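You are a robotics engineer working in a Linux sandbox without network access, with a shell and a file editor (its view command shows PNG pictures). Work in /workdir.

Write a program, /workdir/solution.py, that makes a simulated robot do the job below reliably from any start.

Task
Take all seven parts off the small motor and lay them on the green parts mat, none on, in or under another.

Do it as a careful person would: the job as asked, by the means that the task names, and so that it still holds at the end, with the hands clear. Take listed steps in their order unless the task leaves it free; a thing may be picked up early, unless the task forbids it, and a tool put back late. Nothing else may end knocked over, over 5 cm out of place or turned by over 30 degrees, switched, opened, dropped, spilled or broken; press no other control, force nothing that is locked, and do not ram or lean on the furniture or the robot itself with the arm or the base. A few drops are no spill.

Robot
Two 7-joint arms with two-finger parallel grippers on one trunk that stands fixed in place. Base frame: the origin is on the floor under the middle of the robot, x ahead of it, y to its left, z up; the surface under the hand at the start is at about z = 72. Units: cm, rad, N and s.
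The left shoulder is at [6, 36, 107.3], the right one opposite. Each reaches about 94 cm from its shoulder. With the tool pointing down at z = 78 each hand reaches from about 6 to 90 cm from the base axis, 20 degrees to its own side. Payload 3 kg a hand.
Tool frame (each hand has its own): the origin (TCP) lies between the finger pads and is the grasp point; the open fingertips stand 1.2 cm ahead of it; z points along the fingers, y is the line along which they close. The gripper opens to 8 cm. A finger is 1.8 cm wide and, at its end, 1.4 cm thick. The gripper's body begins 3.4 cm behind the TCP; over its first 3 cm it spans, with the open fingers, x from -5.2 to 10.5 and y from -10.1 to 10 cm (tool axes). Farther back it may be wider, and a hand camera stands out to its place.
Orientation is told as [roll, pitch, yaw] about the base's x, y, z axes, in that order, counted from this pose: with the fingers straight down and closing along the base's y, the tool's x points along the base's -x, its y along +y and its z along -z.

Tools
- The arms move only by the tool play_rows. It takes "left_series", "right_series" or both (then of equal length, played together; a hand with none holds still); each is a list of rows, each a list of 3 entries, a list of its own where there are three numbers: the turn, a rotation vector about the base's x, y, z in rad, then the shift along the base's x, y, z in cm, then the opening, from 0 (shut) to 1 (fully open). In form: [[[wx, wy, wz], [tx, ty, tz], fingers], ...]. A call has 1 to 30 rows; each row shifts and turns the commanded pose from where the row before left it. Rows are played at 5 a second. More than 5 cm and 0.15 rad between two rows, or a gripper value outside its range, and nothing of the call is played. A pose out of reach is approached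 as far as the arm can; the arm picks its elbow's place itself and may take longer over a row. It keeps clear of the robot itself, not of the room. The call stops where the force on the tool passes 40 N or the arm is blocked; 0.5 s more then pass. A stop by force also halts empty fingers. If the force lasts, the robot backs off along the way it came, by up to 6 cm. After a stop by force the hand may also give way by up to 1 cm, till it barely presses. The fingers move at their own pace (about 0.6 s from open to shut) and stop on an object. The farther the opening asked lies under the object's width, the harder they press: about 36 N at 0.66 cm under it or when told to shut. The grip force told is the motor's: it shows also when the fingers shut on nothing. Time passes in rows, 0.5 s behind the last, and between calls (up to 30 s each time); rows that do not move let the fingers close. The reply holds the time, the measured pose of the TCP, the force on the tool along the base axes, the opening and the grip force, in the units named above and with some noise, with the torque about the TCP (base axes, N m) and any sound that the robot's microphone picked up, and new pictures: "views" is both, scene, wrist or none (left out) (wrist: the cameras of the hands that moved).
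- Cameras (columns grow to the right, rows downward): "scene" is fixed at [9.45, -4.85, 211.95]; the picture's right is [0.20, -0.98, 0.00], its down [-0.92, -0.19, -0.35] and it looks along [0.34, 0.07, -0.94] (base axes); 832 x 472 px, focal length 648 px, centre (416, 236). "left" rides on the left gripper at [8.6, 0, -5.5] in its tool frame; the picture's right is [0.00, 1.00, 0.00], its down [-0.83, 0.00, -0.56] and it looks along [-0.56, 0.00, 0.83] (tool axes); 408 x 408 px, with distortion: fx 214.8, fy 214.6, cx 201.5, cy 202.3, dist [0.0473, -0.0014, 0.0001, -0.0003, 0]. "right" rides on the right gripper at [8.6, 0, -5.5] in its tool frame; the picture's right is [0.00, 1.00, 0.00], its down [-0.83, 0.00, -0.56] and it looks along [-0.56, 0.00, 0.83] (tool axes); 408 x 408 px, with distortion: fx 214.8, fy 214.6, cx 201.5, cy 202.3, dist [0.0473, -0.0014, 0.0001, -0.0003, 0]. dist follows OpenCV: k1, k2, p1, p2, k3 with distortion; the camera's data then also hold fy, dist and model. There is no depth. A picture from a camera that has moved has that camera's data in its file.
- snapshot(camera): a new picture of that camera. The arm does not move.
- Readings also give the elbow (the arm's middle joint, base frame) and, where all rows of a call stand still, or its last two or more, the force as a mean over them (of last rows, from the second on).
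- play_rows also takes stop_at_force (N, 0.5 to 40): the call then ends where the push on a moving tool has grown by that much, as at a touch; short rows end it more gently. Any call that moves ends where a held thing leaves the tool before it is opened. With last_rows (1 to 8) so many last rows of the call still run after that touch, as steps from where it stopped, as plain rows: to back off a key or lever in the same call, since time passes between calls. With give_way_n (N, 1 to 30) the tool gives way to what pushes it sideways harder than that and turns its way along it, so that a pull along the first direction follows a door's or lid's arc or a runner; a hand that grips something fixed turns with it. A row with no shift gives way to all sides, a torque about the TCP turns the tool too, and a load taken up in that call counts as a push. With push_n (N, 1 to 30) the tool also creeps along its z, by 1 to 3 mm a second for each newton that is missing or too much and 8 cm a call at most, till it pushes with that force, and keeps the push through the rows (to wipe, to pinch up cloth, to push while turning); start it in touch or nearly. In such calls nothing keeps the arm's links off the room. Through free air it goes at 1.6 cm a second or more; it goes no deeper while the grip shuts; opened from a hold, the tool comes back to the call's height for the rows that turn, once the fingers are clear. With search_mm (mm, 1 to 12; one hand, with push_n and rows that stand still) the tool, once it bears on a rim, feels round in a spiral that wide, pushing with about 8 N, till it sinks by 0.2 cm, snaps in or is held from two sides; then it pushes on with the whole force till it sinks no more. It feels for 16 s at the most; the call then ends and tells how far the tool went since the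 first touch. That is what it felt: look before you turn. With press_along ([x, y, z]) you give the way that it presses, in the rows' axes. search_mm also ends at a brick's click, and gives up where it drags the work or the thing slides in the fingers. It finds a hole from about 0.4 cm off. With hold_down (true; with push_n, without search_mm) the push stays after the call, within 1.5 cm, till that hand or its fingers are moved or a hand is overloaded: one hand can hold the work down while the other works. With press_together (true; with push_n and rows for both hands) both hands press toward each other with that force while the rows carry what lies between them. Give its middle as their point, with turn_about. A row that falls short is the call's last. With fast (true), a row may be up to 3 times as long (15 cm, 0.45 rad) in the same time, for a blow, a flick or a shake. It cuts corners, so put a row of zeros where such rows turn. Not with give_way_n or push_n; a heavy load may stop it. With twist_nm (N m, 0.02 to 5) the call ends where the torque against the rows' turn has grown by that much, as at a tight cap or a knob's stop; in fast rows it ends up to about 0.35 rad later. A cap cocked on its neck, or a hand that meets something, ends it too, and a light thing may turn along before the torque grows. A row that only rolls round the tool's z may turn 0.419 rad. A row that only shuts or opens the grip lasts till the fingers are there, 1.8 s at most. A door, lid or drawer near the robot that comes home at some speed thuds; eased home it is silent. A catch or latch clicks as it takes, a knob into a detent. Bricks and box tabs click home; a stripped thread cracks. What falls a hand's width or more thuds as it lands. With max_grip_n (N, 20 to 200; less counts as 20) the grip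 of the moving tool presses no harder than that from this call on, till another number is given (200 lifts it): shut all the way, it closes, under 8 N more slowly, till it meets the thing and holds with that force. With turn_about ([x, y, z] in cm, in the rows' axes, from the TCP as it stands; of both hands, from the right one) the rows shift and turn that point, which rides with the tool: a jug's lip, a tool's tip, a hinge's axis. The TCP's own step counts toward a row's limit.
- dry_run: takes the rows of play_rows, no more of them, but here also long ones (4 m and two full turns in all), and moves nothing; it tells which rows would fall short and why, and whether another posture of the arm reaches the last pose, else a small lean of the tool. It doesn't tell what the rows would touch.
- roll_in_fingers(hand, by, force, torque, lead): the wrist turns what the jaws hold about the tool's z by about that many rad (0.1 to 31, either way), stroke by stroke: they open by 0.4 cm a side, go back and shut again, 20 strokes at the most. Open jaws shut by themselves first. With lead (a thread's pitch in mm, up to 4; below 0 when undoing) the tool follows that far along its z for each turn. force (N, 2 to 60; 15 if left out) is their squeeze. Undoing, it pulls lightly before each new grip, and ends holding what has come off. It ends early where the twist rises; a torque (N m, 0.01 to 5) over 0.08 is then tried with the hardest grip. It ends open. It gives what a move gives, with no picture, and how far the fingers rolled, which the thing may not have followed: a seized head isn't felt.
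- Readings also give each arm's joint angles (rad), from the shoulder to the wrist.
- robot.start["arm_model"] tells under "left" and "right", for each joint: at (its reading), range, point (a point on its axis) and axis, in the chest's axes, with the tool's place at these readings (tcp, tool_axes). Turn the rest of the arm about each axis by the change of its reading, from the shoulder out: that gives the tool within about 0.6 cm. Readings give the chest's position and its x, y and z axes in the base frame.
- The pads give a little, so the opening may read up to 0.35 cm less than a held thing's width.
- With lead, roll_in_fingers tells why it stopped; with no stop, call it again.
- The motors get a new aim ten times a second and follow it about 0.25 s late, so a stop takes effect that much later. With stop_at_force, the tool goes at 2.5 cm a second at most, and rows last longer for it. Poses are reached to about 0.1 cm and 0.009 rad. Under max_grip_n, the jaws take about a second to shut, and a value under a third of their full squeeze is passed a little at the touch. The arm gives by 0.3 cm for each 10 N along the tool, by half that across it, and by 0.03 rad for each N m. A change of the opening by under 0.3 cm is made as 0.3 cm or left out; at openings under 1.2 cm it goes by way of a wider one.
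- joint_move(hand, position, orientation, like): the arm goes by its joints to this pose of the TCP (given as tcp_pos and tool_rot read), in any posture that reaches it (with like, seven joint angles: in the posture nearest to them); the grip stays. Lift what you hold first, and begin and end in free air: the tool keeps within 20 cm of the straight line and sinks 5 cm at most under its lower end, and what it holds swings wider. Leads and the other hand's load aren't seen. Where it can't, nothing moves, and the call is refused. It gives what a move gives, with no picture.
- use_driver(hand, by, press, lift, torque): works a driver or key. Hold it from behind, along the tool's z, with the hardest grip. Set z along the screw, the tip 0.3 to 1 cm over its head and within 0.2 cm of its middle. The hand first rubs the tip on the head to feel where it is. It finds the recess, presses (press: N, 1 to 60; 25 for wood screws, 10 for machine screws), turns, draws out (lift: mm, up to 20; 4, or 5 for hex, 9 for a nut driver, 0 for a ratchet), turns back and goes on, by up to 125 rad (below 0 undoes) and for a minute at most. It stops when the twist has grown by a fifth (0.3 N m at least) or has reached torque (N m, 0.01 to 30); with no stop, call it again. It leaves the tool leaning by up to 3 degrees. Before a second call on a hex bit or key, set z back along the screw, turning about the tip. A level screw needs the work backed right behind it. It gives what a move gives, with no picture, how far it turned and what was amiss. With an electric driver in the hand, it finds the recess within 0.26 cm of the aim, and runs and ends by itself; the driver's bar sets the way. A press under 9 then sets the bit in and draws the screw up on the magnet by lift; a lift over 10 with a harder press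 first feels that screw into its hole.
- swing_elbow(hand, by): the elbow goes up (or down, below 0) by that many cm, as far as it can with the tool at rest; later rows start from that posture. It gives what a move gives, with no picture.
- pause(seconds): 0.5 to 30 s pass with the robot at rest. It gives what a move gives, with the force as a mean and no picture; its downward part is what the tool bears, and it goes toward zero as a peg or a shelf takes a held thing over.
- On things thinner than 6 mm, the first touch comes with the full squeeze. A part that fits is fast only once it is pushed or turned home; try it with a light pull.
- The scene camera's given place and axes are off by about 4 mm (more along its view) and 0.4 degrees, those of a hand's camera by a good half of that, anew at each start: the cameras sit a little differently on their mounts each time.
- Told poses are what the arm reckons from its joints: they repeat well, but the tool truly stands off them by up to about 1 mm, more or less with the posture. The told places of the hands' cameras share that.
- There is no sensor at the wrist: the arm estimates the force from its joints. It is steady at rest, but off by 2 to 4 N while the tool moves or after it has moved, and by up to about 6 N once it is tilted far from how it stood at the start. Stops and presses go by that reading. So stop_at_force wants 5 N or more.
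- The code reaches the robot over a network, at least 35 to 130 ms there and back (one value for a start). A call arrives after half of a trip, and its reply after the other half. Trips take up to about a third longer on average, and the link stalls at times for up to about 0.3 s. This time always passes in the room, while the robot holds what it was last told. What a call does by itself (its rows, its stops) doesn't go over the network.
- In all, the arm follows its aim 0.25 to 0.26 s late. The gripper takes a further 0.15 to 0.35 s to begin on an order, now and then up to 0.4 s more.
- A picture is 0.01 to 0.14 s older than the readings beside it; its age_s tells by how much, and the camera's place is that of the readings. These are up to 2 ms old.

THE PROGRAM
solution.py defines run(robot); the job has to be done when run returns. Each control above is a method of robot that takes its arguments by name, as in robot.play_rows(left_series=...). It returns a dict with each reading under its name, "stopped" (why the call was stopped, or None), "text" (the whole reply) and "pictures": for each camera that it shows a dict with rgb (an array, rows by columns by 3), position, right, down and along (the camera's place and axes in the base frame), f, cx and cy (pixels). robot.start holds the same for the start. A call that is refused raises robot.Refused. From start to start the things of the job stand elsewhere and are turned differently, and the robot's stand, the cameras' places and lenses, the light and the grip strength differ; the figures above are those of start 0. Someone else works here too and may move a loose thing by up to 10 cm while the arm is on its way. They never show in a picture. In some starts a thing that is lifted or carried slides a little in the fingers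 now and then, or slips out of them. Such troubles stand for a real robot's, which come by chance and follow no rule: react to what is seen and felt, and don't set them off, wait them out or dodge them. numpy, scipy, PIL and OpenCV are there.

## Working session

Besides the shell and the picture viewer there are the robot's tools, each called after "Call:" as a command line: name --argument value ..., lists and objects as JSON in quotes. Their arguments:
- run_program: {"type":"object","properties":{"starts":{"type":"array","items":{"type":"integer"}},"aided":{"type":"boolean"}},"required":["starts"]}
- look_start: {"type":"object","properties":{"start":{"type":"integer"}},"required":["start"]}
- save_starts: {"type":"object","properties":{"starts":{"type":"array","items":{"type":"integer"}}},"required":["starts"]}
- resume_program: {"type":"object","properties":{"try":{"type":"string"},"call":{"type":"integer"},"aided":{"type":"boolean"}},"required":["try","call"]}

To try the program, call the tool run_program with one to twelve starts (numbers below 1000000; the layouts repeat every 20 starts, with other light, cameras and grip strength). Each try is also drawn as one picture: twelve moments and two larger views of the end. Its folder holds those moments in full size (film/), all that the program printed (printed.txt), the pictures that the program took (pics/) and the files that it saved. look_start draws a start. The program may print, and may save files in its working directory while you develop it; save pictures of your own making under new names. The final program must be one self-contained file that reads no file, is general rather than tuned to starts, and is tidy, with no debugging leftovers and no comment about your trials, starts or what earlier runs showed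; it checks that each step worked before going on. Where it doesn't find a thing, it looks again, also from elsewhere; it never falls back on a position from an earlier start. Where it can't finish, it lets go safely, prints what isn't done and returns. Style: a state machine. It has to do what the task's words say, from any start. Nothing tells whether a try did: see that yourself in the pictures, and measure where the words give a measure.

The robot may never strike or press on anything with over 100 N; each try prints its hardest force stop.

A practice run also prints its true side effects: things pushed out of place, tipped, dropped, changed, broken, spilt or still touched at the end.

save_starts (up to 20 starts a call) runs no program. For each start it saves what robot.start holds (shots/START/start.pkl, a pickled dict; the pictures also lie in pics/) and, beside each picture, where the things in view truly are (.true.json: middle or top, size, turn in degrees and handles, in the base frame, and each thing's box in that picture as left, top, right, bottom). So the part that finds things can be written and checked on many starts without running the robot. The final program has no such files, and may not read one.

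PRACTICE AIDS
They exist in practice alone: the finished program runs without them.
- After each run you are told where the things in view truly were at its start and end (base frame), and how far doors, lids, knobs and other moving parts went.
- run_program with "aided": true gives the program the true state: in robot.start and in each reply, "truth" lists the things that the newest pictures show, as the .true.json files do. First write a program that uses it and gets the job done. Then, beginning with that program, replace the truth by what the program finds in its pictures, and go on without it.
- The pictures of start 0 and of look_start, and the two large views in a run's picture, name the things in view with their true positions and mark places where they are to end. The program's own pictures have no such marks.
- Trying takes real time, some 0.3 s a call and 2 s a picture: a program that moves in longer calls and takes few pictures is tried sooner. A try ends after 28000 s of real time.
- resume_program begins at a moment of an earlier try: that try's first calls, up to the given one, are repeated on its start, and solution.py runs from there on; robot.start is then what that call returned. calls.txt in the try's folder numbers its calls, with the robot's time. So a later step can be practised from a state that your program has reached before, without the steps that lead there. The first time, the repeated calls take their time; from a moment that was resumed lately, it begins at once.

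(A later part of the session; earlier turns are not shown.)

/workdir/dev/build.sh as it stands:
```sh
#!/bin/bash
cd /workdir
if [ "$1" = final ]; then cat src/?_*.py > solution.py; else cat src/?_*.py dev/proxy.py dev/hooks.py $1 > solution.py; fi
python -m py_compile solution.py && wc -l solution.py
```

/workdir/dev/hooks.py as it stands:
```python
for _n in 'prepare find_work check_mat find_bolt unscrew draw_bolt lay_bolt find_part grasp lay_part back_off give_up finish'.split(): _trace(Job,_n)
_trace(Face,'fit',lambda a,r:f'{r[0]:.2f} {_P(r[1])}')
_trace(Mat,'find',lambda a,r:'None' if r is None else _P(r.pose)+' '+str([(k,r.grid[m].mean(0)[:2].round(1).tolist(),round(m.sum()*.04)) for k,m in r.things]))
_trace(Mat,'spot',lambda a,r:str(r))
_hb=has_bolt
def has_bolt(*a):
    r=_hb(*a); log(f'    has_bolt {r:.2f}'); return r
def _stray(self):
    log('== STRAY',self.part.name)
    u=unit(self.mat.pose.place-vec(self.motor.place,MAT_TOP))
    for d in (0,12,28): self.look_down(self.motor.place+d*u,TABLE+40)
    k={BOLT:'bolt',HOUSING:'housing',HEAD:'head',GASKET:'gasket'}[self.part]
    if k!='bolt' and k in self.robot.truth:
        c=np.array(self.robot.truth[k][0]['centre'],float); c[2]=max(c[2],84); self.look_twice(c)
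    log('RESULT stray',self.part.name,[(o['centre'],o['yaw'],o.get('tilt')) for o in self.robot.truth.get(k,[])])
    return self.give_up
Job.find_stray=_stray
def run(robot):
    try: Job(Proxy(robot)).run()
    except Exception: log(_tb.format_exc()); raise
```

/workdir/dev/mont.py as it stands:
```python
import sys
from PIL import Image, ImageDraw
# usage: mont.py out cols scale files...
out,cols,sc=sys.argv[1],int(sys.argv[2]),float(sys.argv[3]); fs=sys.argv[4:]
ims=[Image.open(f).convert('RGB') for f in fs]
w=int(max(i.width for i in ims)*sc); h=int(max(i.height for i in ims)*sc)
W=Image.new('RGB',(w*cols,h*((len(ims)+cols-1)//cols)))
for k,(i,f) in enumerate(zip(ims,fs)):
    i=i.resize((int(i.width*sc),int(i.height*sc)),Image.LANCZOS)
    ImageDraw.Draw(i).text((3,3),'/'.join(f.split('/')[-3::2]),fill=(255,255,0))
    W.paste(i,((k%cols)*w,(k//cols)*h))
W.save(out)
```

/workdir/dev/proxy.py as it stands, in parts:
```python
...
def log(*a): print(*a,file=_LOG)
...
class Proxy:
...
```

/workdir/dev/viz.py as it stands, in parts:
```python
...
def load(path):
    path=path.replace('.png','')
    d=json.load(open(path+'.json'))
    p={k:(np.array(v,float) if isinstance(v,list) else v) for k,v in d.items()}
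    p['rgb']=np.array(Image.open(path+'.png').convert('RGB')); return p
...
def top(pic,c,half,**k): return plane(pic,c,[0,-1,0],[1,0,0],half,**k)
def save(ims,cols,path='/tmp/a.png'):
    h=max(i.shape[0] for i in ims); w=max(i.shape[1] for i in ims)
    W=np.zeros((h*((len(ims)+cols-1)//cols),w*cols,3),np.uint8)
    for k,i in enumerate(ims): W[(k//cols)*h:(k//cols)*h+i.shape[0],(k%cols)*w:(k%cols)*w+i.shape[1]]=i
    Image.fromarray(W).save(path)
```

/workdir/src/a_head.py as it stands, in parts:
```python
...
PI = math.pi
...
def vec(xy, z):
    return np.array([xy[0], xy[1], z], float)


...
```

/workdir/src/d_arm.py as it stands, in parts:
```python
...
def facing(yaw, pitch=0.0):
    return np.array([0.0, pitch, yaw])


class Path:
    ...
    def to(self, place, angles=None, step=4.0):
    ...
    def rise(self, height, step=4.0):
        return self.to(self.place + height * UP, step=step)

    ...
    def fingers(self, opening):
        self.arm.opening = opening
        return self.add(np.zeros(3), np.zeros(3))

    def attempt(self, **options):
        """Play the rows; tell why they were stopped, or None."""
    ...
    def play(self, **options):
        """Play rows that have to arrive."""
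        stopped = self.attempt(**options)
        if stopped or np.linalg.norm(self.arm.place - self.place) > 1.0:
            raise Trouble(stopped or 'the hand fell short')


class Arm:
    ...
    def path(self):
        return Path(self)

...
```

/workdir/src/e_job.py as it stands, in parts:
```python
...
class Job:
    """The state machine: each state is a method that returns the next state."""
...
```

```bash
cd /workdir; cut -c1-190 runs/020_start25/log.txt | sed -n 1,75p; echo ......; grep -n -B6 -A3 "TROUBLE" runs/020_start22/log.txt | cut -c1-190
```

```text
      TRUE green parts mat [ 46.6 -10.5  72.4] yaw -90.0 tilt None
      TRUE gasket [47.2 22.  80.1] yaw -90.0 tilt 0
      TRUE head [48.6 22.  82.4] yaw -90.0 tilt 0
      TRUE housing [48.6 22.  86.2] yaw -90.0 tilt 0
      TRUE bolt [45.4 25.2 84. ] yaw -90.0 tilt 0
      TRUE bolt [45.4 18.8 84. ] yaw -90.0 tilt 0
      TRUE bolt [51.8 25.2 84. ] yaw -90.0 tilt 0
      TRUE bolt [51.8 18.8 84. ] yaw -90.0 tilt 0
      TRUE tee socket wrench [45.6 43.  78. ] yaw 0.0 tilt 0
      TRUE leaflet [73.9 25.1 85.3] yaw -86.0 tilt 0
== prepare 
  [1] t=3.2 r play_13 p=[ 54.92 -36.07 126.26] a=[0. 0. 0.] w=8.0 F=[ 2. -0.  0.] q367=[-0.24  1.54  0.04] 
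== find_work 
  [2] t=7.4 l play_18 p=[ 45.92   5.04 113.81] a=[-0.    0.    3.14] w=8.0 F=[ 1.  0. -1.] q367=[ 0.19  1.22 -2.51] 
  [3] t=8.7 l play_3 p=[ 45.87   5.07 113.8 ] a=[ 0.    0.36 -3.14] w=8.0 F=[ 1. -0.  1.] q367=[ 0.26  0.86 -2.33] 
  [4] snap left
    find [ 46.84 -10.58  72.4 ] yaw 0.0 tilt 0 [] 0.0s
    fit 0.83 [48.53 22.12 87.49] yaw -0.1 tilt 0 0.0s
== check_mat 
  [5] t=10.5 l play_5 p=[ 40.73  -3.64 108.25] a=[-0.   -0.    3.14] w=8.0 F=[ 1.  1. -0.] q367=[ 0.32  1.09 -2.31] 
  [6] t=11.7 l play_3 p=[ 40.81  -3.59 108.21] a=[ 0.    0.36 -3.14] w=8.0 F=[0. 1. 0.] q367=[ 0.39  0.8  -2.05] 
  [7] snap left
    find [ 46.64 -10.58  72.4 ] yaw 0.4 tilt 0 [] 0.0s
== find_bolt bolt
  [8] t=14.6 l play_11 p=[48.44 22.13 97.79] a=[ 0.01  0.   -2.67] w=8.0 F=[ 1.  1. -0.] q367=[-0.03  0.78 -2.35] 
  [9] t=15.4 l play_1 p=[48.55 22.15 97.79] a=[-0.01  0.   -2.68] w=8.0 F=[1. 0. 0.] q367=[-0.03  0.79 -2.36] 
  [10] snap left
  [11] t=18.1 l play_10 p=[48.53 22.1  97.83] a=[0.   0.   0.48] w=8.0 F=[ 0.  0. -0.] q367=[0.24 0.79 0.76] 
  [12] t=18.9 l play_1 p=[48.55 22.07 97.81] a=[0.   0.   0.46] w=8.0 F=[ 0.  1. -1.] q367=[0.23 0.79 0.73] 
  [13] snap left
    fit 0.86 [48.63 21.95 87.82] yaw 0.5 tilt 0 0.0s
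    fit 0.84 [48.7  22.   87.84] yaw 0.5 tilt 0 0.0s
    has_bolt 0.75
    has_bolt 0.89
    has_bolt 0.85
    has_bolt 0.89
    has_bolt 0.62
    has_bolt 0.83
    has_bolt 0.82
    has_bolt 0.86
== unscrew bolt
  [14] t=22.7 l play_12 p=[45.48 18.76 96.94] a=[-0.   -0.   -3.14] w=2.56 F=[-0.  1.  1.] q367=[-0.09  0.76 -2.71] 
  [15] t=23.5 l play_1 p=[45.5  18.78 97.05] a=[-0.   -0.   -3.13] w=2.56 F=[ 1.  0. -0.] q367=[-0.08  0.76 -2.7 ] 
  [16] t=24.5 l play_2 p=[45.47 18.75 90.94] a=[ 0.    0.   -3.13] w=2.56 F=[ 0. -1.  0.] q367=[-0.09  0.58 -2.71] 
  [17] t=25.9 l play_4 p=[45.53 18.75 89.4 ] a=[ 0.    0.   -3.13] w=2.56 F=[0. 0. 0.] q367=[-0.09  0.53 -2.72] 
  [18] t=29.7 l play_14 p=[45.37 18.73 89.43] a=[ 0.01 -0.    1.05] w=1.22 F=[-2. -1. -9.] q367=[0.   0.54 1.47] 
  [19] t=33.3 l play_13 p=[45.52 18.66 89.45] a=[-0.    0.   -3.13] w=2.62 F=[ 1.  1. -1.] q367=[-0.01  0.53 -2.71] 
  [20] t=37.0 l play_14 p=[45.39 18.72 89.53] a=[0.01 0.   1.06] w=1.22 F=[-1. -4. -6.] q367=[0.07 0.55 1.47] 
  [21] t=40.4 l play_13 p=[45.56 18.73 89.51] a=[ 0.    0.   -3.14] w=2.62 F=[ 1. -0. -1.] q367=[ 0.04  0.53 -2.73] 
  [22] t=44.4 l play_14 p=[45.38 18.73 89.58] a=[0.01 0.01 1.05] w=1.22 F=[ -2.  -1. -10.] q367=[0.12 0.55 1.46] 
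  [23] t=48.0 l play_13 p=[45.56 18.73 89.63] a=[ 0.    0.   -3.14] w=2.62 F=[ 0.  1. -0.] q367=[ 0.07  0.54 -2.73] 
  [24] t=52.0 l play_14 p=[45.35 18.67 89.71] a=[0.   0.   1.07] w=1.22 F=[ 0. -1. -6.] q367=[0.15 0.54 1.48] 
      TRUE bolt [45.4 18.8 84.4] yaw 150.0 tilt 0
  [25] t=55.6 l play_13 p=[45.48 18.69 89.7 ] a=[ 0.   -0.    3.14] w=2.62 F=[0. 1. 0.] q367=[ 0.1   0.54 -2.74] 
  [26] t=59.4 l play_14 p=[45.41 18.73 89.77] a=[0.01 0.01 1.07] w=1.22 F=[-2.  0. -8.] q367=[0.17 0.55 1.47] 
  [27] t=63.0 l play_13 p=[45.52 18.72 89.73] a=[ 0.   -0.    3.14] w=2.62 F=[2. 1. 1.] q367=[ 0.11  0.54 -2.74] 
  [28] t=66.8 l play_14 p=[45.39 18.75 89.82] a=[0.01 0.   1.06] w=1.22 F=[ -1.   1. -11.] q367=[0.19 0.55 1.46] 
  [29] t=70.4 l play_13 p=[45.48 18.7  89.81] a=[ 0.    0.01 -3.13] w=2.62 F=[ 0.  0. -0.] q367=[ 0.12  0.54 -2.72] 
  [30] t=74.2 l play_14 p=[45.41 18.75 89.87] a=[0.   0.   1.06] w=1.22 F=[ -1.   1. -10.] q367=[0.2  0.55 1.46] 
  [31] t=77.8 l play_13 p=[45.56 18.65 89.89] a=[ 0.    0.   -3.14] w=2.62 F=[ 1. -0.  1.] q367=[ 0.12  0.55 -2.73] 
  [32] t=81.6 l play_14 p=[45.37 18.68 89.98] a=[0.   0.   1.07] w=1.22 F=[-1. -3. -9.] q367=[0.22 0.55 1.47] 
  [33] t=85.2 l play_13 p=[45.52 18.68 90.  ] a=[ 0.   -0.    3.14] w=2.62 F=[ 2. -0.  0.] q367=[ 0.13  0.55 -2.73] 
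  [34] t=89.0 l play_14 p=[45.39 18.75 90.09] a=[0.   0.   1.06] w=1.22 F=[-1.  1. -8.] q367=[0.22 0.56 1.46] 
      TRUE bolt [45.4 18.8 84.8] yaw -90.0 tilt 0
  [35] t=92.6 l play_13 p=[45.47 18.72 90.05] a=[ 0.    0.   -3.14] w=2.62 F=[2. 1. 0.] q367=[ 0.13  0.55 -2.73] 
  [36] t=96.3 l play_14 p=[45.49 18.74 90.56] a=[ 0.   -0.    1.06] w=1.22 F=[ 0.  0. -0.] q367=[0.23 0.57 1.46] 
      TRUE bolt [45.5 18.8 85.3] yaw 151.0 tilt 0
== draw_bolt bolt
  [37] t=100.3 l play_15 p=[45.51 18.72 89.33] a=[0.   0.   3.14] w=2.91 F=[2. 0. 0.] q367=[ 0.13  0.53 -2.73] 
  [38] t=101.7 l play_1 p=[45.51 18.81 89.33] a=[-0.    0.   -3.14] w=1.57 F=[2. 4. 0.] q367=[ 0.12  0.53 -2.73] 
  [39] t=102.8 l play_4 p=[45.5  18.81 89.35] a=[ 0.    0.   -3.14] w=1.57 F=[ 0. -0.  0.] q367=[ 0.12  0.53 -2.73]  STOP=stopped in row 3 (left hand): the force on the tool changed by as mu
   TROUBLE stopped in row 3 (left hand): the force on the tool changed by as much as was asked; the commanded pose now lies on the row's line, as far along as the tool got
== back_off bolt
  [40] t=103.8 l play_1 p=[45.52 18.76 89.32] a=[ 0.    0.   -3.14] w=2.59 F=[ 0. -0.  2.] q367=[ 0.12  0.53 -2.73] 
  [41] t=105.2 l play_4 p=[45.49 18.8  97.02] a=[ 0.    0.   -3.14] w=2.59 F=[ 2. -0. -0.] q367=[ 0.12  0.76 -2.75] 
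......
291-    fit 0.91 [48.71 22.04 87.91] yaw -0.2 tilt 0 0.0s
292-    fit 0.88 [48.64 21.98 87.89] yaw -0.1 tilt 0 0.0s
293-== grasp cam housing
294-  [182] t=454.5 l play_7 p=[44.8  21.95 97.06] a=[ 0.   -0.   -1.59] w=2.14 F=[ 0. -0.  0.] q367=[-0.26  0.76 -1.17] 
295-  [183] t=455.4 l play_2 p=[44.83 22.1  89.91] a=[-0.   -0.   -1.56] w=2.14 F=[-0. -2.  1.] q367=[-0.27  0.54 -1.19] 
296-  [184] t=457.0 l play_4 p=[44.87 22.04 88.54] a=[-0.   -0.   -1.56] w=2.14 F=[-0. -1.  2.] q367=[-0.27  0.49 -1.21]  STOP=stopped in row 4 (left hand): the force on the tool changed by 
297:   TROUBLE stopped in row 4 (left hand): the force on the tool changed by as much as was asked; the commanded pose now lies on the row's line, as far along as the tool got
298-== back_off cam housing
299-  [185] t=458.0 l play_1 p=[44.91 22.   88.68] a=[ 0.   -0.   -1.56] w=3.1 F=[-1.  0.  4.] q367=[-0.27  0.49 -1.21] 
300-  [186] t=459.5 l play_5 p=[44.86 22.04 96.81] a=[-0.   -0.   -1.56] w=3.13 F=[ 3. -2. -0.] q367=[-0.25  0.75 -1.15] 
```

```bash
cd /workdir; sed -n '/== find_part cam/,$p' runs/020_start29/log.txt | cut -c1-210 | head -120; grep -n -B4 -A2 "TROUBLE" runs/020_start29/log.txt | head -8| cut -c1-190; grep -h "Refused\|REFUSED" runs/020_*/log.txt | head
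```

```text
== find_part cam housing
  [174] t=462.5 l play_10 p=[43.6  16.98 97.85] a=[ 0.01 -0.   -2.82] w=8.0 F=[ 1. -0. -1.] q367=[-0.03  0.78 -2.35] 
  [175] t=463.3 l play_1 p=[43.65 16.89 97.77] a=[-0.    0.   -2.82] w=8.0 F=[ 1. -1. -1.] q367=[-0.03  0.78 -2.34] 
  [176] snap left
  [177] t=466.1 l play_10 p=[43.7  17.03 97.79] a=[-0.    0.    0.32] w=8.0 F=[ 0. -1. -1.] q367=[0.34 0.78 0.7 ] 
  [178] t=466.9 l play_1 p=[43.71 17.05 97.81] a=[-0.    0.    0.31] w=8.0 F=[ 1. -1. -1.] q367=[0.34 0.78 0.68] 
  [179] snap left
    fit 0.89 [43.67 17.   87.95] yaw -0.2 tilt 0 0.0s
    fit 0.88 [43.57 16.99 87.85] yaw -0.1 tilt 0 0.0s
== grasp cam housing
  [180] t=470.0 l play_8 p=[39.73 16.91 97.  ] a=[ 0.    0.   -1.58] w=2.12 F=[ 1. -0. -1.] q367=[ 0.05  0.76 -1.08] 
  [181] t=471.0 l play_2 p=[39.71 17.05 89.93] a=[ 0.    0.   -1.57] w=2.12 F=[ 0.  0. -1.] q367=[ 0.06  0.52 -1.06] 
  [182] t=472.8 l play_4 p=[39.8  17.03 88.39] a=[-0.    0.   -1.57] w=2.12 F=[-0.  0.  0.] q367=[ 0.06  0.48 -1.06]  STOP=stopped in row 4 (left hand): the force on the tool changed by as much as was asked; th
   TROUBLE stopped in row 4 (left hand): the force on the tool changed by as much as was asked; the commanded pose now lies on the row's line, as far along as the tool got
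== back_off cam housing
  [183] t=474.0 l play_1 p=[39.8  16.99 88.53] a=[ 0.    0.   -1.57] w=3.08 F=[-2. -0.  3.] q367=[ 0.06  0.48 -1.06] 
      TRUE housing [44.  17.  86.2] yaw -89.0 tilt 0
  [184] t=475.7 l play_5 p=[39.75 17.03 96.88] a=[-0.    0.   -1.57] w=3.1 F=[ 1. -1. -1.] q367=[ 0.05  0.76 -1.07] 
== check_mat cam housing
  [185] t=479.5 l play_14 p=[ 35.5   -8.61 108.19] a=[ 0.   -0.    3.14] w=7.98 F=[-0. -0. -1.] q367=[ 0.32  1.1  -2.17] 
  [186] t=480.7 l play_3 p=[ 35.42  -8.71 108.21] a=[ 0.01  0.36 -3.13] w=7.98 F=[-0. -0. -0.] q367=[ 0.39  0.87 -1.87] 
  [187] snap left
      TRUE gasket [42.5 16.9 80.1] yaw -89.0 tilt 0
    find [ 41.49 -15.7   72.4 ] yaw 0.0 tilt 0 [('bolt', [51.1, -19.3], 10), ('bolt', [48.2, -22.4], 10), ('bolt', [45.3, -25.3], 10), ('bolt', [42.1, -28.3], 10)] 0.0s
== find_part cam housing
  [188] t=483.7 l play_10 p=[43.64 17.02 97.85] a=[-0.   -0.   -2.82] w=7.98 F=[ 0. -1. -2.] q367=[-0.03  0.79 -2.35] 
  [189] t=484.7 l play_1 p=[43.73 17.   97.76] a=[-0.   -0.   -2.82] w=7.98 F=[-0. -1. -1.] q367=[-0.03  0.78 -2.35] 
  [190] snap left
  [191] t=487.4 l play_10 p=[43.64 17.03 97.79] a=[0.   0.   0.33] w=7.98 F=[ 0.  0. -0.] q367=[0.35 0.79 0.7 ] 
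  [192] t=488.2 l play_1 p=[43.63 17.01 97.79] a=[0.   0.   0.31] w=7.98 F=[ 0. -1.  0.] q367=[0.35 0.79 0.69] 
  [193] snap left
    fit 0.90 [44.06 16.99 87.96] yaw 0.6 tilt 0 0.0s
    fit 0.88 [43.97 16.99 87.85] yaw 0.7 tilt 0 0.0s
== grasp cam housing
  [194] t=491.4 l play_7 p=[40.21 16.89 97.01] a=[ 0.    0.   -1.57] w=2.09 F=[ 0.  0. -0.] q367=[ 0.07  0.76 -1.07] 
  [195] t=492.4 l play_2 p=[40.09 17.02 89.94] a=[ 0.   -0.   -1.56] w=2.09 F=[ 0. -1. -0.] q367=[ 0.07  0.52 -1.07] 
  [196] t=493.9 l play_4 p=[40.2  16.87 88.41] a=[ 0.   -0.01 -1.56] w=2.07 F=[-1. -1.  2.] q367=[ 0.07  0.47 -1.07] 
  [197] t=495.1 l play_7 p=[40.2  16.89 88.33] a=[ 0.   -0.   -1.56] w=2.07 F=[-1.  0.  0.] q367=[ 0.07  0.47 -1.07]  STOP=stopped in row 3 (left hand): the force on the tool changed by as much as was asked; th
      TRUE head [44.  17.  82.4] yaw -89.0 tilt 0
  [198] t=496.3 l play_1 p=[40.21 16.89 88.33] a=[ 0.   -0.01 -1.56] w=0.99 F=[0. 0. 1.] q367=[ 0.07  0.47 -1.07] 
== lay_part cam housing
    spot [ 31.89 -18.7   72.4 ] 0.0s
  [199] t=499.5 l play_16 p=[ 30.49 -12.01  78.21] a=[ 0.    0.   -1.56] w=0.0 F=[-0.  1. -1.] q367=[ 0.23  0.42 -0.26]  STOP=stopped in row 13 (left hand): the held thing left the tool; the commanded pose is n
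      TRUE housing [36.1 -7.8 74. ] yaw -82.0 tilt 0
   TROUBLE stopped in row 13 (left hand): the held thing left the tool; the commanded pose is now the measured one
== back_off cam housing
  [200] t=500.7 l play_1 p=[ 30.48 -12.    78.2 ] a=[ 0.   -0.   -1.56] w=2.51 F=[ 0. -0. -2.] q367=[ 0.23  0.41 -0.26] 
  [201] t=503.3 l play_10 p=[ 30.38 -12.    97.04] a=[ 0.   -0.   -1.56] w=2.51 F=[ 1. -1.  0.] q367=[ 0.37  0.82 -0.42] 
== check_mat cam housing
  [202] t=506.6 l play_9 p=[ 35.52  -8.7  108.21] a=[0.   0.   3.13] w=8.0 F=[-0. -0. -1.] q367=[ 0.3   1.09 -2.17] 
  [203] t=507.8 l play_3 p=[ 35.3   -8.78 108.19] a=[ 0.    0.36 -3.13] w=8.0 F=[-2. -1.  1.] q367=[ 0.38  0.87 -1.86] 
  [204] snap left
    find [ 41.59 -15.72  72.4 ] yaw -0.4 tilt 0 [('bolt', [51.1, -19.3], 10), ('bolt', [48.2, -22.4], 10), ('bolt', [45.2, -25.3], 10), ('bolt', [42.1, -28.2], 10), ('casting', [35.8, -7.8], 112)] 0.0s
== find_part finned head
  [205] t=510.6 l play_10 p=[43.69 17.06 97.03] a=[ 0.   -0.   -2.82] w=8.0 F=[-1. -2. -1.] q367=[-0.04  0.76 -2.35] 
  [206] t=511.4 l play_1 p=[43.71 17.01 94.58] a=[ 0.   -0.   -2.83] w=8.0 F=[ 0. -0. -0.] q367=[-0.05  0.68 -2.36] 
  [207] snap left
  [208] t=514.2 l play_10 p=[43.66 16.95 94.56] a=[-0.01  0.    0.33] w=8.0 F=[ 1. -1. -0.] q367=[0.27 0.68 0.74] 
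  [209] t=515.0 l play_1 p=[43.64 16.96 94.68] a=[ 0.   -0.    0.31] w=8.0 F=[ 1. -1.  0.] q367=[0.27 0.69 0.73] 
  [210] snap left
    fit 0.93 [44.01 17.01 84.78] yaw 0.6 tilt 0 0.0s
    fit 0.94 [43.93 16.95 84.64] yaw 0.6 tilt 0 0.0s
== grasp finned head
  [211] t=518.5 l play_11 p=[44.01 20.52 94.61] a=[ 0.    0.01 -3.14] w=2.81 F=[ 1. -1. -0.] q367=[-0.17  0.67 -2.71] 
  [212] t=520.5 l play_5 p=[43.98 20.42 87.66] a=[ 0.01  0.59 -3.12] w=2.81 F=[ 0. -2.  0.] q367=[ 0.21  0.2  -0.74] 
  [213] t=521.9 l play_4 p=[44.03 20.35 86.13] a=[ 0.01  0.59 -3.12] w=2.81 F=[-0. -2.  1.] q367=[ 0.22  0.23 -0.67] 
  [214] t=523.8 l play_7 p=[43.96 20.42 85.34] a=[ 0.01  0.59 -3.12] w=2.78 F=[ 1. -1.  0.] q367=[ 0.23  0.24 -0.62]  STOP=stopped in row 6 (left hand): the force on the tool changed by as much as was asked; th
  [215] t=525.0 l play_1 p=[43.94 20.4  85.37] a=[ 0.01  0.59 -3.12] w=2.19 F=[-0. -1. -0.] q367=[ 0.23  0.24 -0.62] 
== lay_part finned head
    spot [49.27 -3.97 72.4 ] 0.0s
  [216] t=527.9 l play_11 p=[49.24 -0.62 79.17] a=[ 0.    0.59 -3.13] w=2.19 F=[-0. -1. -8.] q367=[ 0.35  0.52 -0.9 ] 
      TRUE head [49.3 -3.9 76.2] yaw -89.0 tilt 0
  [217] t=530.0 l play_9 p=[49.28 -0.53 77.63] a=[ 0.01  0.59 -3.12] w=2.19 F=[ 0. -2. -7.] q367=[ 0.34  0.52 -0.86]  STOP=stopped in row 8 (left hand): the force on the tool changed by as much as was asked; th
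      TRUE head [49.3 -3.8 74.7] yaw -89.0 tilt 0
  [218] t=531.3 l play_1 p=[49.32 -0.53 77.65] a=[ 0.01  0.59 -3.12] w=2.78 F=[ 0. -1.  0.] q367=[ 0.34  0.52 -0.86] 
  [219] t=532.3 l play_2 p=[49.25 -0.54 81.66] a=[ 0.01  0.59 -3.12] w=2.78 F=[ 1. -1. -0.] q367=[ 0.36  0.5  -0.96] 
== check_mat finned head
  [220] t=536.5 l play_10 p=[ 35.59  -8.75 108.19] a=[0.   0.37 3.13] w=8.0 F=[ 0.  0. -0.] q367=[ 0.61  0.85 -1.92] 
  [221] snap left
    find [ 41.6  -15.71  72.4 ] yaw 0.0 tilt 0 [('bolt', [51.1, -19.3], 10), ('bolt', [48.1, -22.3], 10), ('bolt', [45.3, -25.3], 10), ('bolt', [42.0, -28.2], 10), ('casting', [35.8, -7.7], 112)] 0.0s
== find_part finned head
  [222] t=539.3 l play_10 p=[43.78 17.06 97.  ] a=[-0.01 -0.01 -2.82] w=8.0 F=[ 0. -0. -0.] q367=[ 0.15  0.77 -2.39] 
  [223] t=540.1 l play_1 p=[43.55 17.02 94.6 ] a=[ 0.    0.   -2.82] w=8.0 F=[ 1. -0.  0.] q367=[ 0.15  0.68 -2.39] 
  [224] snap left
  [225] t=543.6 l play_10 p=[43.64 16.98 94.62] a=[ 0.   -0.    0.31] w=8.0 F=[ 0. -2. -2.] q367=[0.51 0.69 0.67] 
  [226] t=545.3 l joint0 p=[43.61 16.96 94.59] a=[ 0.   -0.    0.31] w=8.0 F=[ 1.  0. -0.] q367=[0.02 0.68 0.78] 
  [227] t=546.1 l play_1 p=[43.65 17.08 94.58] a=[ 0.   -0.    0.32] w=8.0 F=[ 0. -0. -1.] q367=[0.02 0.68 0.79] 
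  [228] snap left
    fit 0.46 [42.55 15.95 78.41] yaw 55.5 tilt 0 0.0s
== STRAY finned head
  [229] t=549.7 l play_14 p=[ 37.59  16.87 103.85] a=[-0.01  0.01  3.13] w=8.0 F=[ 0. -0. -1.] q367=[-0.57  1.04 -2.3 ] 
  [230] t=551.6 l joint0 p=[ 37.6   16.91 103.83] a=[-0.    0.    3.13] w=8.0 F=[ 1. -2. -0.] q367=[ 0.08  0.99 -2.64] 
  [231] t=552.9 l play_3 p=[ 37.57  16.92 103.85] a=[-0.    0.36 -3.14] w=8.0 F=[ 1. -1. -0.] q367=[ 0.21  0.64 -2.47] 
  [232] snap left
  [233] t=554.5 l play_4 p=[ 36.71   4.98 103.85] a=[-0.01  0.37  3.14] w=8.0 F=[ 0. -2.  0.] q367=[ 0.47  0.65 -2.2 ] 
  [234] snap left
  [235] t=556.2 l play_5 p=[ 35.86 -10.88 103.75] a=[-0.    0.36 -3.14] w=8.0 F=[-0. -1.  0.] q367=[ 0.73  0.8  -1.78] 
  [236] snap left
  [237] t=558.4 l play_7 p=[49.36 -3.7  97.  ] a=[ 0.01 -0.01 -3.11] w=8.0 F=[-0. -1. -1.] q367=[ 0.59  0.88 -2.24] 
  [238] t=560.2 l joint0 p=[49.38 -3.69 97.02] a=[ 0.01 -0.01 -3.11] w=8.0 F=[ 1. -0. -2.] q367=[ 0.04  0.87 -2.37] 
  [239] t=561.0 l play_1 p=[49.27 -3.82 93.94] a=[-0.   0.  -3.1] w=8.0 F=[ 0. -1.  0.] q367=[ 0.04  0.81 -2.34] 
  [240] snap left
  [241] t=563.8 l play_10 p=[49.32 -3.82 94.05] a=[ 0.   -0.    0.04] w=8.0 F=[-0.  0. -1.] q367=[-0.32  0.81  0.7 ] 
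  [242] t=564.6 l play_1 p=[49.31 -3.83 93.97] a=[0.   0.   0.03] w=8.0 F=[ 0. -0. -0.] q367=[-0.32  0.81  0.69] 
  [243] snap left
RESULT stray finned head [([49.3, -3.8, 74.6], -89.0, 0)]
== give_up finned head
294-== grasp cam housing
295-  [180] t=470.0 l play_8 p=[39.73 16.91 97.  ] a=[ 0.    0.   -1.58] w=2.12 F=[ 1. -0. -1.] q367=[ 0.05  0.76 -1.08] 
296-  [181] t=471.0 l play_2 p=[39.71 17.05 89.93] a=[ 0.    0.   -1.57] w=2.12 F=[ 0.  0. -1.] q367=[ 0.06  0.52 -1.06] 
297-  [182] t=472.8 l play_4 p=[39.8  17.03 88.39] a=[-0.    0.   -1.57] w=2.12 F=[-0.  0.  0.] q367=[ 0.06  0.48 -1.06]  STOP=stopped in row 4 (left hand): the force on the tool changed by 
298:   TROUBLE stopped in row 4 (left hand): the force on the tool changed by as much as was asked; the commanded pose now lies on the row's line, as far along as the tool got
299-== back_off cam housing
300-  [183] t=474.0 l play_1 p=[39.8  16.99 88.53] a=[ 0.    0.   -1.57] w=3.08 F=[-2. -0.  3.] q367=[ 0.06  0.48 -1.06] 
--
```

```bash
cd /workdir; grep -A9 "== unscrew" runs/020_start25/log.txt | sed -n 11,34p | cut -c1-150; echo; for s in 20 21 22 23 24 26 27 28 29 30 31; do echo "-- $s"; grep -A3 "== draw_bolt" runs/020_start$s/log.txt | grep "play_1 \|play_4" | awk '{printf "%s ", $0; if (NR%2==0) print ""}' | sed 's/ a=\[[^]]*\]//g; s/q367=\[[^]]*\]//g; s/t=[0-9.]* l //g' | cut -c1-150 | head -2; grep -A6 "== grasp cam" runs/020_start$s/log.txt | grep "play_1 " | cut -c1-70; done
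```

```text
--
== unscrew bolt
  [50] t=119.3 l play_12 p=[45.53 18.71 96.94] a=[-0.01  0.   -3.14] w=2.62 F=[-1.  1. -0.] q367=[ 0.03  0.76 -2.72] 
  [51] t=120.1 l play_1 p=[45.59 18.78 97.06] a=[ 0.    0.   -3.12] w=2.62 F=[ 0. -1.  1.] q367=[ 0.03  0.76 -2.72] 
  [52] t=121.1 l play_2 p=[45.52 18.84 90.93] a=[ 0.   -0.   -3.13] w=2.62 F=[0. 1. 1.] q367=[ 0.03  0.58 -2.73] 
  [53] t=122.5 l play_4 p=[45.53 18.73 89.33] a=[ 0.   -0.   -3.13] w=2.62 F=[0. 0. 0.] q367=[ 0.03  0.53 -2.72] 
  [54] t=126.5 l play_14 p=[45.46 18.69 89.72] a=[ 0.   -0.01  1.06] w=1.57 F=[-2.  1. -1.] q367=[0.1  0.55 1.48] 
== draw_bolt bolt
  [55] t=130.5 l play_15 p=[45.6  18.77 89.42] a=[ 0.    0.01 -3.14] w=2.88 F=[1. 0. 0.] q367=[ 0.02  0.53 -2.72] 
  [56] t=131.7 l play_1 p=[45.59 18.8  89.41] a=[ 0.    0.01 -3.14] w=1.54 F=[0. 2. 1.] q367=[ 0.02  0.53 -2.72] 
  [57] t=132.8 l play_4 p=[45.59 18.79 89.42] a=[ 0.    0.01 -3.14] w=1.54 F=[ 1. -0. -0.] q367=[ 0.02  0.53 -2.72]  STOP=stopped in row 2 (left hand)
--
== unscrew bolt
  [68] t=149.0 l play_12 p=[45.65 18.73 96.99] a=[-0.    0.01  3.14] w=2.59 F=[ 1. -0. -0.] q367=[-0.07  0.75 -2.71] 
  [69] t=149.8 l play_1 p=[45.55 18.76 96.99] a=[-0.    0.01 -3.13] w=2.59 F=[ 0.  0. -0.] q367=[-0.07  0.75 -2.69] 
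  [70] t=150.8 l play_2 p=[45.46 18.77 91.05] a=[ 0.   -0.01 -3.13] w=2.59 F=[ 1. -0.  1.] q367=[-0.08  0.59 -2.72] 
  [71] t=152.2 l play_4 p=[45.59 18.77 89.21] a=[ 0.   -0.01 -3.13] w=2.59 F=[ 1.  1. -1.] q367=[-0.08  0.53 -2.72] 
  [72] t=155.8 l play_14 p=[45.46 18.7  89.66] a=[ 0.   -0.01  1.06] w=1.54 F=[-2. -2. -2.] q367=[0.   0.54 1.49] 
== draw_bolt bolt
  [73] t=159.8 l play_15 p=[45.69 18.77 89.38] a=[0.   0.   3.13] w=2.85 F=[ 1.  0. -0.] q367=[-0.06  0.53 -2.74] 
  [74] t=161.0 l play_1 p=[45.7  18.8  89.38] a=[0.   0.   3.13] w=1.57 F=[0. 2. 0.] q367=[-0.06  0.53 -2.74] 
  [75] t=162.0 l play_4 p=[45.7  18.8  89.41] a=[0.   0.   3.13] w=1.57 F=[2. 1. 0.] q367=[-0.06  0.53 -2.74]  STOP=stopped in row 2 (left hand): the 
--
== unscrew bolt

-- 20
  [38] play_1 p=[55.6  13.83 89.42] w=1.56 F=[ 1. -3.  2.]     [39] play_4 p=[55.61 13.85 90.89] w=1.56 F=[ 1. -2.  0.]   
  [81] play_1 p=[61.9  13.85 89.31] w=1.59 F=[ 2. -2.  1.]     [82] play_4 p=[61.87 13.87 90.83] w=1.59 F=[ 0. -0.  0.]   
  [193] t=491.2 l play_1 p=[54.81 17.07 86.85] a=[ 0.    0.   -1.55] w
-- 21
  [38] play_1 p=[60.59 13.86 89.41] w=1.55 F=[ 1.  0. -0.]     [39] play_4 p=[60.61 13.87 90.92] w=1.55 F=[-0.  0. -2.]   
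  [81] play_1 p=[66.85 13.84 89.35] w=1.53 F=[-0.  0.  0.]     [82] play_4 p=[66.85 13.86 90.86] w=1.53 F=[-0.  1. -0.]   
  [188] t=476.1 l play_1 p=[59.79 17.03 88.29] a=[ 0.01  0.   -1.57] w
-- 22
  [41] play_1 p=[45.57 18.83 89.34] w=1.58 F=[ 3. -2.  3.]     [42] play_4 p=[45.56 18.86 90.87] w=1.58 F=[ 1. -1. -1.]   
  [82] play_1 p=[51.97 18.84 89.39] w=1.58 F=[ 0. -3.  2.]     [83] play_4 p=[51.96 18.84 90.92] w=1.57 F=[-0. -2.  0.]   
  [185] t=458.0 l play_1 p=[44.91 22.   88.68] a=[ 0.   -0.   -1.56] w
  [200] t=479.8 l play_1 p=[44.85 22.09 86.91] a=[ 0.   -0.   -1.56] w
-- 23
  [40] play_1 p=[50.61 18.8  89.43] w=1.56 F=[ 2. -1.  3.]     [41] play_4 p=[50.6  18.82 90.93] w=1.56 F=[-1. -1. -0.]   
  [82] play_1 p=[56.97 18.76 89.34] w=1.56 F=[-0.  0.  1.]     [83] play_4 p=[56.91 18.76 90.88] w=1.56 F=[-0. -1. -1.]   
  [187] t=467.4 l play_1 p=[49.89 21.98 87.67] a=[ 0.    0.   -1.56] w
-- 24
  [38] play_1 p=[45.61 13.82 89.38] w=1.56 F=[ 0. -6.  1.]     [39] play_4 p=[45.64 13.93 90.82] w=1.56 F=[-1. -4. -2.]   
  [79] play_1 p=[51.86 13.84 89.35] w=1.58 F=[-1. -3. -0.]     [80] play_4 p=[51.84 13.91 90.82] w=1.58 F=[ 0. -4. -2.]   
  [183] t=454.5 l play_1 p=[44.81 17.13 86.89] a=[ 0.   -0.   -1.55] w
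-- 26
  [38] play_1 p=[45.49 18.76 89.43] w=1.54 F=[1. 0. 1.]     [39] play_4 p=[45.46 18.75 90.87] w=1.54 F=[ 2. -0. -2.]   
  [79] play_1 p=[51.8  18.77 89.37] w=1.57 F=[ 2. -0.  1.]     [80] play_4 p=[51.84 18.77 90.89] w=1.57 F=[ 2.  0. -1.]   
  [186] t=462.2 l play_1 p=[44.76 21.93 88.38] a=[ 0.    0.   -1.56] w
-- 27
  [38] play_1 p=[50.59 13.87 89.45] w=1.54 F=[-2. -4.  3.]     [39] play_4 p=[50.58 13.94 90.86] w=1.54 F=[-0. -4. -0.]   
  [79] play_1 p=[56.78 13.86 89.35] w=1.57 F=[ 1. -1.  2.]     [80] play_4 p=[56.76 13.89 90.82] w=1.57 F=[-1.  1. -2.]   
  [184] t=454.1 l play_1 p=[49.7 17.1 86.9] a=[ 0.    0.   -1.56] w=0.
-- 28
  [38] play_1 p=[55.56  8.81 89.43] w=1.57 F=[ 1. -3. -0.]     [39] play_4 p=[55.58  8.88 90.92] w=1.56 F=[-0. -3. -2.]   
  [86] play_1 p=[61.86  8.8  89.37] w=1.59 F=[-1. -3.  0.]     [87] play_4 p=[61.86  8.85 90.81] w=1.59 F=[-1. -3. -2.]   
  [193] t=476.0 l play_1 p=[54.88 12.04 86.75] a=[-0.   -0.   -1.55] w
-- 29
  [39] play_1 p=[40.47 13.76 89.38] w=1.56 F=[-0. -0.  0.]     [40] play_4 p=[40.46 13.77 90.88] w=1.54 F=[-0. -1. -1.]   
  [80] play_1 p=[46.88 13.73 89.42] w=1.54 F=[ 0.  0. -1.]     [81] play_4 p=[46.88 13.77 90.86] w=1.54 F=[ 1. -1. -0.]   
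  [183] t=474.0 l play_1 p=[39.8  16.99 88.53] a=[ 0.    0.   -1.57] w
  [198] t=496.3 l play_1 p=[40.21 16.89 88.33] a=[ 0.   -0.01 -1.56] w
-- 30
  [38] play_1 p=[45.39  3.84 89.43] w=1.56 F=[3. 0. 0.]     [39] play_4 p=[45.37  3.83 90.92] w=1.56 F=[ 2.  0. -2.]   
  [79] play_1 p=[51.79  3.86 89.39] w=1.59 F=[ 0. -1. -1.]     [80] play_4 p=[51.79  3.88 90.86] w=1.59 F=[ 1.  1. -2.]   
  [182] t=468.3 l play_1 p=[44.71  7.15 86.93] a=[ 0.    0.   -1.55] w
-- 31
  [39] play_1 p=[50.48 18.9  89.36] w=1.6 F=[-1. -4. -2.]     [40] play_4 p=[50.46 18.95 90.81] w=1.6 F=[-1. -3. -2.]   
  [81] play_1 p=[56.76 18.91 89.4 ] w=1.56 F=[ 0. -0.  1.]     [82] play_4 p=[56.75 18.92 90.92] w=1.56 F=[ 1. -1.  1.]   
  [185] t=464.5 l play_1 p=[49.7  22.15 86.95] a=[ 0.    0.   -1.56] w
```

```bash
cd /workdir; grep -A8 "== find_part cam" runs/020_start22/log.txt | grep snap; grep -A8 "== find_part cam" runs/020_start29/log.txt | grep snap; ls runs/020_start29/pics | grep png | tr '\n' ' '; python - <<'EOF'
import sys; sys.path.insert(0,'dev')
from viz import *
ims=[]
for n in (176,179):
    p=load(f'runs/020_start29/pics/{n}_left')
    for z in (87.8,86.6): ims.append(top(p,[43.6,17,z],5,res=40,gain=1.5))
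save(ims,4)
EOF
```

```text
  [178] snap left
  [181] snap left
  [192] snap left
  [195] snap left
  [176] snap left
  [179] snap left
  [190] snap left
  [193] snap left
000_left.png 000_right.png 000_scene.png 005_left.png 010_left.png 013_left.png 017_left.png 066_left.png 070_left.png 073_left.png 118_left.png 121_left.png 124_left.png 166_left.png 169_left.png 173_left.png 212_left.png 215_left.png 219_left.png 227_left.png 230_left.png 233_left.png 245_left.png 248_left.png 251_left.png 263_left.png 266_left.png 271_left.png 275_left.png 277_left.png 279_left.png 283_left.png 286_left.png Traceback (most recent call last):
  File "<stdin>", line 5, in <module>
  File "/workdir/dev/viz.py", line 5, in load
    d=json.load(open(path+'.json'))
                ~~~~^^^^^^^^^^^^^^
FileNotFoundError: [Errno 2] No such file or directory: 'runs/020_start29/pics/176_left.json'
```

View /tmp/a.png

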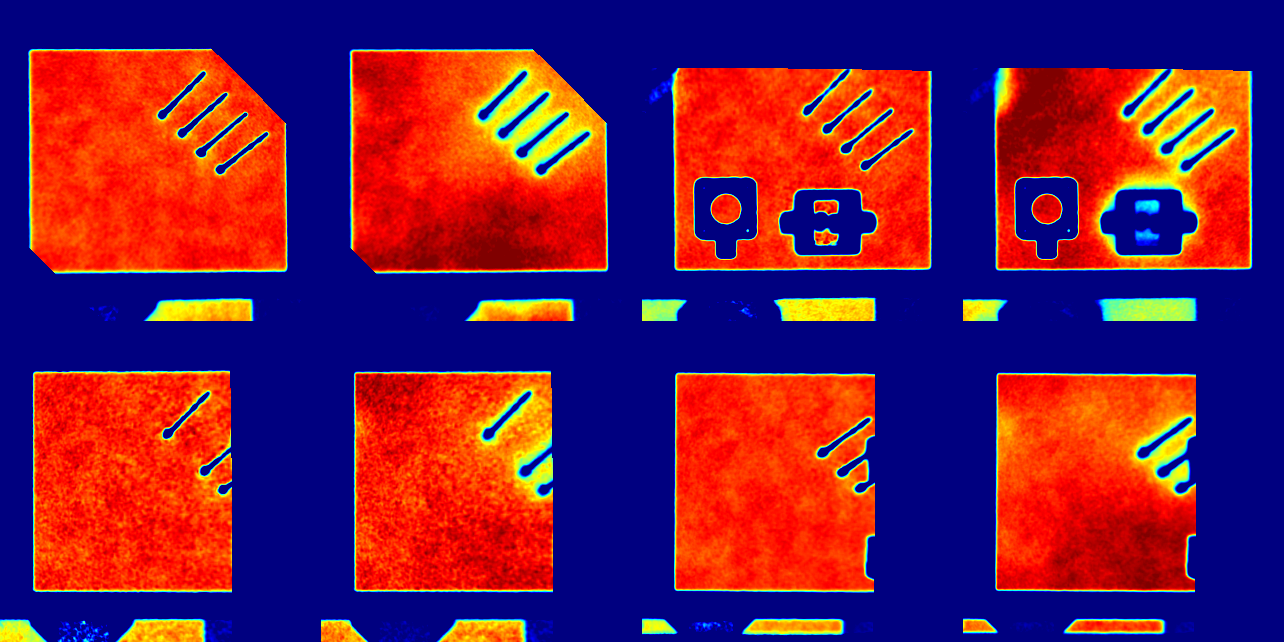

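```bash
cd /workdir; tail -3 runs/020_start29/calls.txt; sed -n 1,12p runs/020_start29/calls.txt; python - <<'EOF'
import sys; sys.path.insert(0,'dev')
from viz import *
ims=[]
for n in (215,219):
    p=load(f'runs/020_start29/pics/{n}_left')
    for z in (87.8,86.6): ims.append(top(p,[43.6,17,z],5,res=40,gain=1.5))
save(ims,4)
EOF
```

```text
241 563.8 s play_rows
242 564.6 s play_rows
243 564.7 s snapshot
1 3.0 s play_rows
2 7.0 s play_rows
3 8.3 s play_rows
4 8.4 s snapshot
5 10.6 s play_rows
6 12.0 s joint_move
7 13.3 s play_rows
8 13.4 s snapshot
9 16.1 s play_rows
10 16.9 s play_rows
11 17.0 s snapshot
12 19.6 s play_rows
```

View /tmp/a.png

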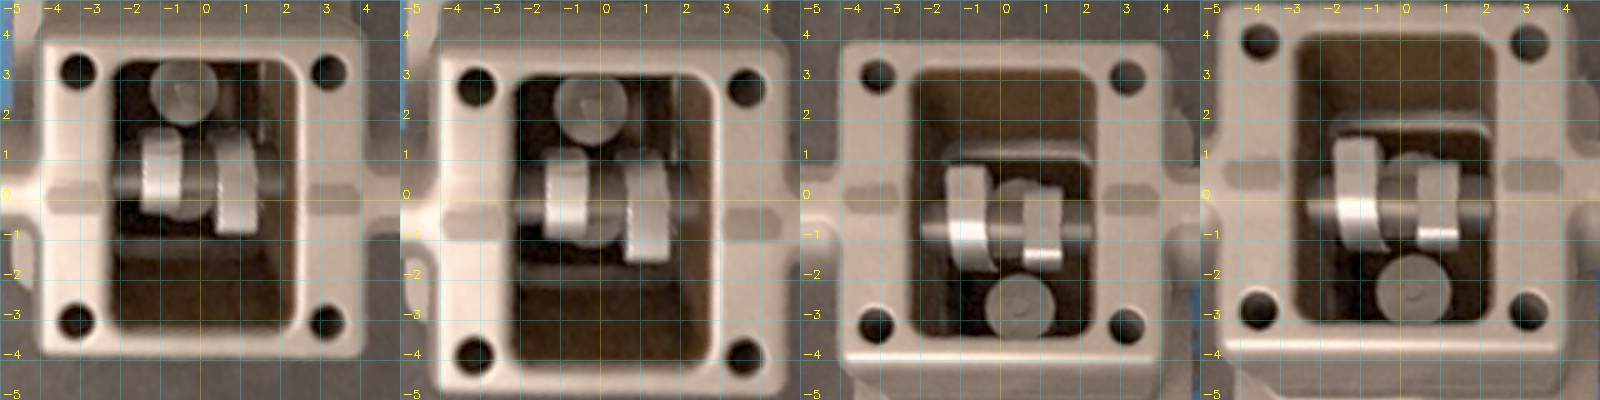

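```bash
cd /workdir; cat > dev/x1.py <<'EOF'
def run(robot):
    P=Proxy(robot); J=Job(P); a=J.arm; a.opening=0
    for i in range(8):
        a.path().rise(.15).fingers(0).fingers(0).attempt()
    for i in range(4):
        a.path().rise(-.25).fingers(0).fingers(0).attempt()
    a.path().fingers(2.9).fingers(2.9).attempt()
    a.path().fingers(0).attempt()
    a.path().rise(1.5,step=.4).attempt(stop_at_force=8)
    a.path().rise(1.5,step=.4).attempt(stop_at_force=20)
EOF
dev/build.sh dev/x1.py
```

```text
767 solution.py
```

Call:
resume_program --try "020_start25" --call 38 --aided true

```text
start 25: the program ran to its end; ended at 121 s after 16 calls; force stops 0; side effects: sg bolt1 is still touched; picture: runs/021_start25/film.png
truly, at the start (base frame, cm): green parts mat top [46.6, -10.5, 72.4], turned -90.0 degrees; copper head gasket middle [47.2, 22.0, 80.1], turned -90.0 degrees; finned head middle [48.6, 22.0, 82.4], turned -90.0 degrees; short cam housing middle [48.6, 22.0, 86.2], turned -90.0 degrees; black head bolt middle [45.4, 25.2, 84.0], turned -90.0 degrees; black head bolt middle [45.4, 18.8, 84.0], turned -90.0 degrees; black head bolt middle [51.8, 25.2, 84.0], turned -90.0 degrees; black head bolt middle [51.8, 18.8, 84.0], turned -90.0 degrees; tee socket wrench middle [45.6, 43.0, 78.0], turned 0.0 degrees; leaflet middle [73.9, 25.1, 85.3], turned -86.0 degrees
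truly, at the end (base frame, cm): green parts mat top [46.6, -10.5, 72.4], turned -90.0 degrees; copper head gasket middle [47.2, 22.0, 80.1], turned -90.0 degrees; finned head middle [48.6, 22.0, 82.4], turned -90.0 degrees; short cam housing middle [48.6, 22.0, 86.2], turned -90.0 degrees; black head bolt middle [45.4, 25.2, 84.0], turned -90.0 degrees; black head bolt middle [45.4, 18.7, 86.3], turned 151.0 degrees; black head bolt middle [51.8, 25.2, 84.0], turned -90.0 degrees; black head bolt middle [51.8, 18.8, 84.0], turned -90.0 degrees; tee socket wrench middle [45.6, 43.0, 78.0], turned 0.0 degrees; leaflet middle [73.9, 25.1, 85.3], turned -86.0 degrees
```

```bash
cd /workdir; grep -v TRUE runs/021_start25/log.txt | cut -c1-150
```

```text
  [1] t=102.9 l play_3 p=[45.51 18.8  89.31] a=[-0.    0.   -3.14] w=1.57 F=[ 4.  3. -2.] q367=[ 0.12  0.53 -2.73] 
  [2] t=104.1 l play_3 p=[45.48 18.73 89.61] a=[ 0.    0.   -3.14] w=1.57 F=[ 2.  0. -1.] q367=[ 0.13  0.53 -2.73] 
  [3] t=105.3 l play_3 p=[45.48 18.75 89.73] a=[ 0.    0.   -3.14] w=1.57 F=[ 1.  0. -1.] q367=[ 0.13  0.54 -2.73] 
  [4] t=106.5 l play_3 p=[45.47 18.73 89.93] a=[ 0.    0.   -3.14] w=1.57 F=[ 0.  0. -1.] q367=[ 0.13  0.54 -2.73] 
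  [5] t=107.8 l play_3 p=[45.47 18.76 90.03] a=[ 0.    0.   -3.14] w=1.57 F=[-0.  1. -1.] q367=[ 0.13  0.55 -2.73] 
  [6] t=108.9 l play_3 p=[45.55 18.76 90.22] a=[ 0.    0.   -3.14] w=1.57 F=[ 0.  1. -0.] q367=[ 0.12  0.55 -2.73] 
  [7] t=110.1 l play_3 p=[45.56 18.76 90.32] a=[ 0.    0.   -3.14] w=1.57 F=[ 1.  0. -0.] q367=[ 0.12  0.56 -2.73] 
  [8] t=111.3 l play_3 p=[45.57 18.75 90.52] a=[ 0.    0.   -3.14] w=1.57 F=[ 1.  0. -0.] q367=[ 0.12  0.56 -2.73] 
  [9] t=112.5 l play_3 p=[45.53 18.76 90.25] a=[ 0.    0.   -3.14] w=1.57 F=[-0. -0. -0.] q367=[ 0.12  0.55 -2.73] 
  [10] t=113.7 l play_3 p=[45.53 18.77 90.02] a=[ 0.    0.   -3.14] w=1.57 F=[ 1.  0. -0.] q367=[ 0.12  0.55 -2.73] 
  [11] t=114.9 l play_3 p=[45.52 18.75 89.75] a=[ 0.    0.   -3.14] w=1.57 F=[ 0.  1. -2.] q367=[ 0.12  0.54 -2.73] 
  [12] t=116.1 l play_3 p=[45.55 18.74 89.55] a=[ 0.    0.   -3.14] w=1.57 F=[1. 0. 0.] q367=[ 0.12  0.53 -2.73] 
  [13] t=117.3 l play_2 p=[45.55 18.74 89.55] a=[ 0.    0.   -3.14] w=2.88 F=[1. 0. 1.] q367=[ 0.12  0.53 -2.73] 
  [14] t=118.5 l play_1 p=[45.55 18.79 89.55] a=[ 0.    0.   -3.14] w=1.54 F=[2. 2. 1.] q367=[ 0.12  0.53 -2.73] 
  [15] t=119.5 l play_4 p=[45.56 18.79 89.55] a=[0.   0.   3.14] w=1.54 F=[2. 0. 0.] q367=[ 0.12  0.53 -2.73]  STOP=stopped in row 2 (left hand): the 
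  [16] t=120.9 l play_4 p=[45.5  18.75 91.06] a=[ 0.    0.   -3.14] w=1.54 F=[ 1.  0. -2.] q367=[ 0.13  0.58 -2.74] 
```

```bash
cd /workdir; ls runs/014_start8/pics runs/013_start8/pics | grep png | tr '\n' ' '; cat > dev/x1.py <<'EOF'
def run(robot):
    P=Proxy(robot); J=Job(P); a=J.arm
    J.idle.path().to(vec(J.idle.place,130)).to(np.array([48,-36,145.]),facing(0)).play()
    for pl,an in [((55,-10,80),facing(-PI,.6)),((75,-40,75),facing(-PI,.6)),((55,-10,80),facing(-5,0)),((35,10,76),facing(-PI,1.0))]:
        rows=a.path().to(np.array(pl,float),an,step=10).rows[:30]
        r=P.dry_run(left_series=rows); log(len(rows),{k:v for k,v in r.items() if not k.startswith(('left','right','chest','truth'))})
    robot.snapshot(camera='scene')
EOF
dev/build.sh dev/x1.py; python dev/mont.py /tmp/b.png 5 0.38 shots/{0,1,2,3,4,5,6,7,8,9,10,11,12,13,14,15,16,17,18,19}/pics/000_scene.png
```

```text
240_left.png 241_left.png 242_left.png 243_left.png 247_left.png 248_left.png 251_left.png 252_left.png 252_scene.png 226_left.png 231_left.png 233_left.png 234_left.png 237_left.png 243_left.png 245_left.png 246_left.png 249_left.png 254_left.png 257_left.png 258_left.png 261_left.png 266_left.png 268_left.png 269_left.png 272_left.png 278_left.png 280_left.png 281_left.png 284_left.png 289_left.png 292_left.png 293_left.png 296_left.png 764 solution.py
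```

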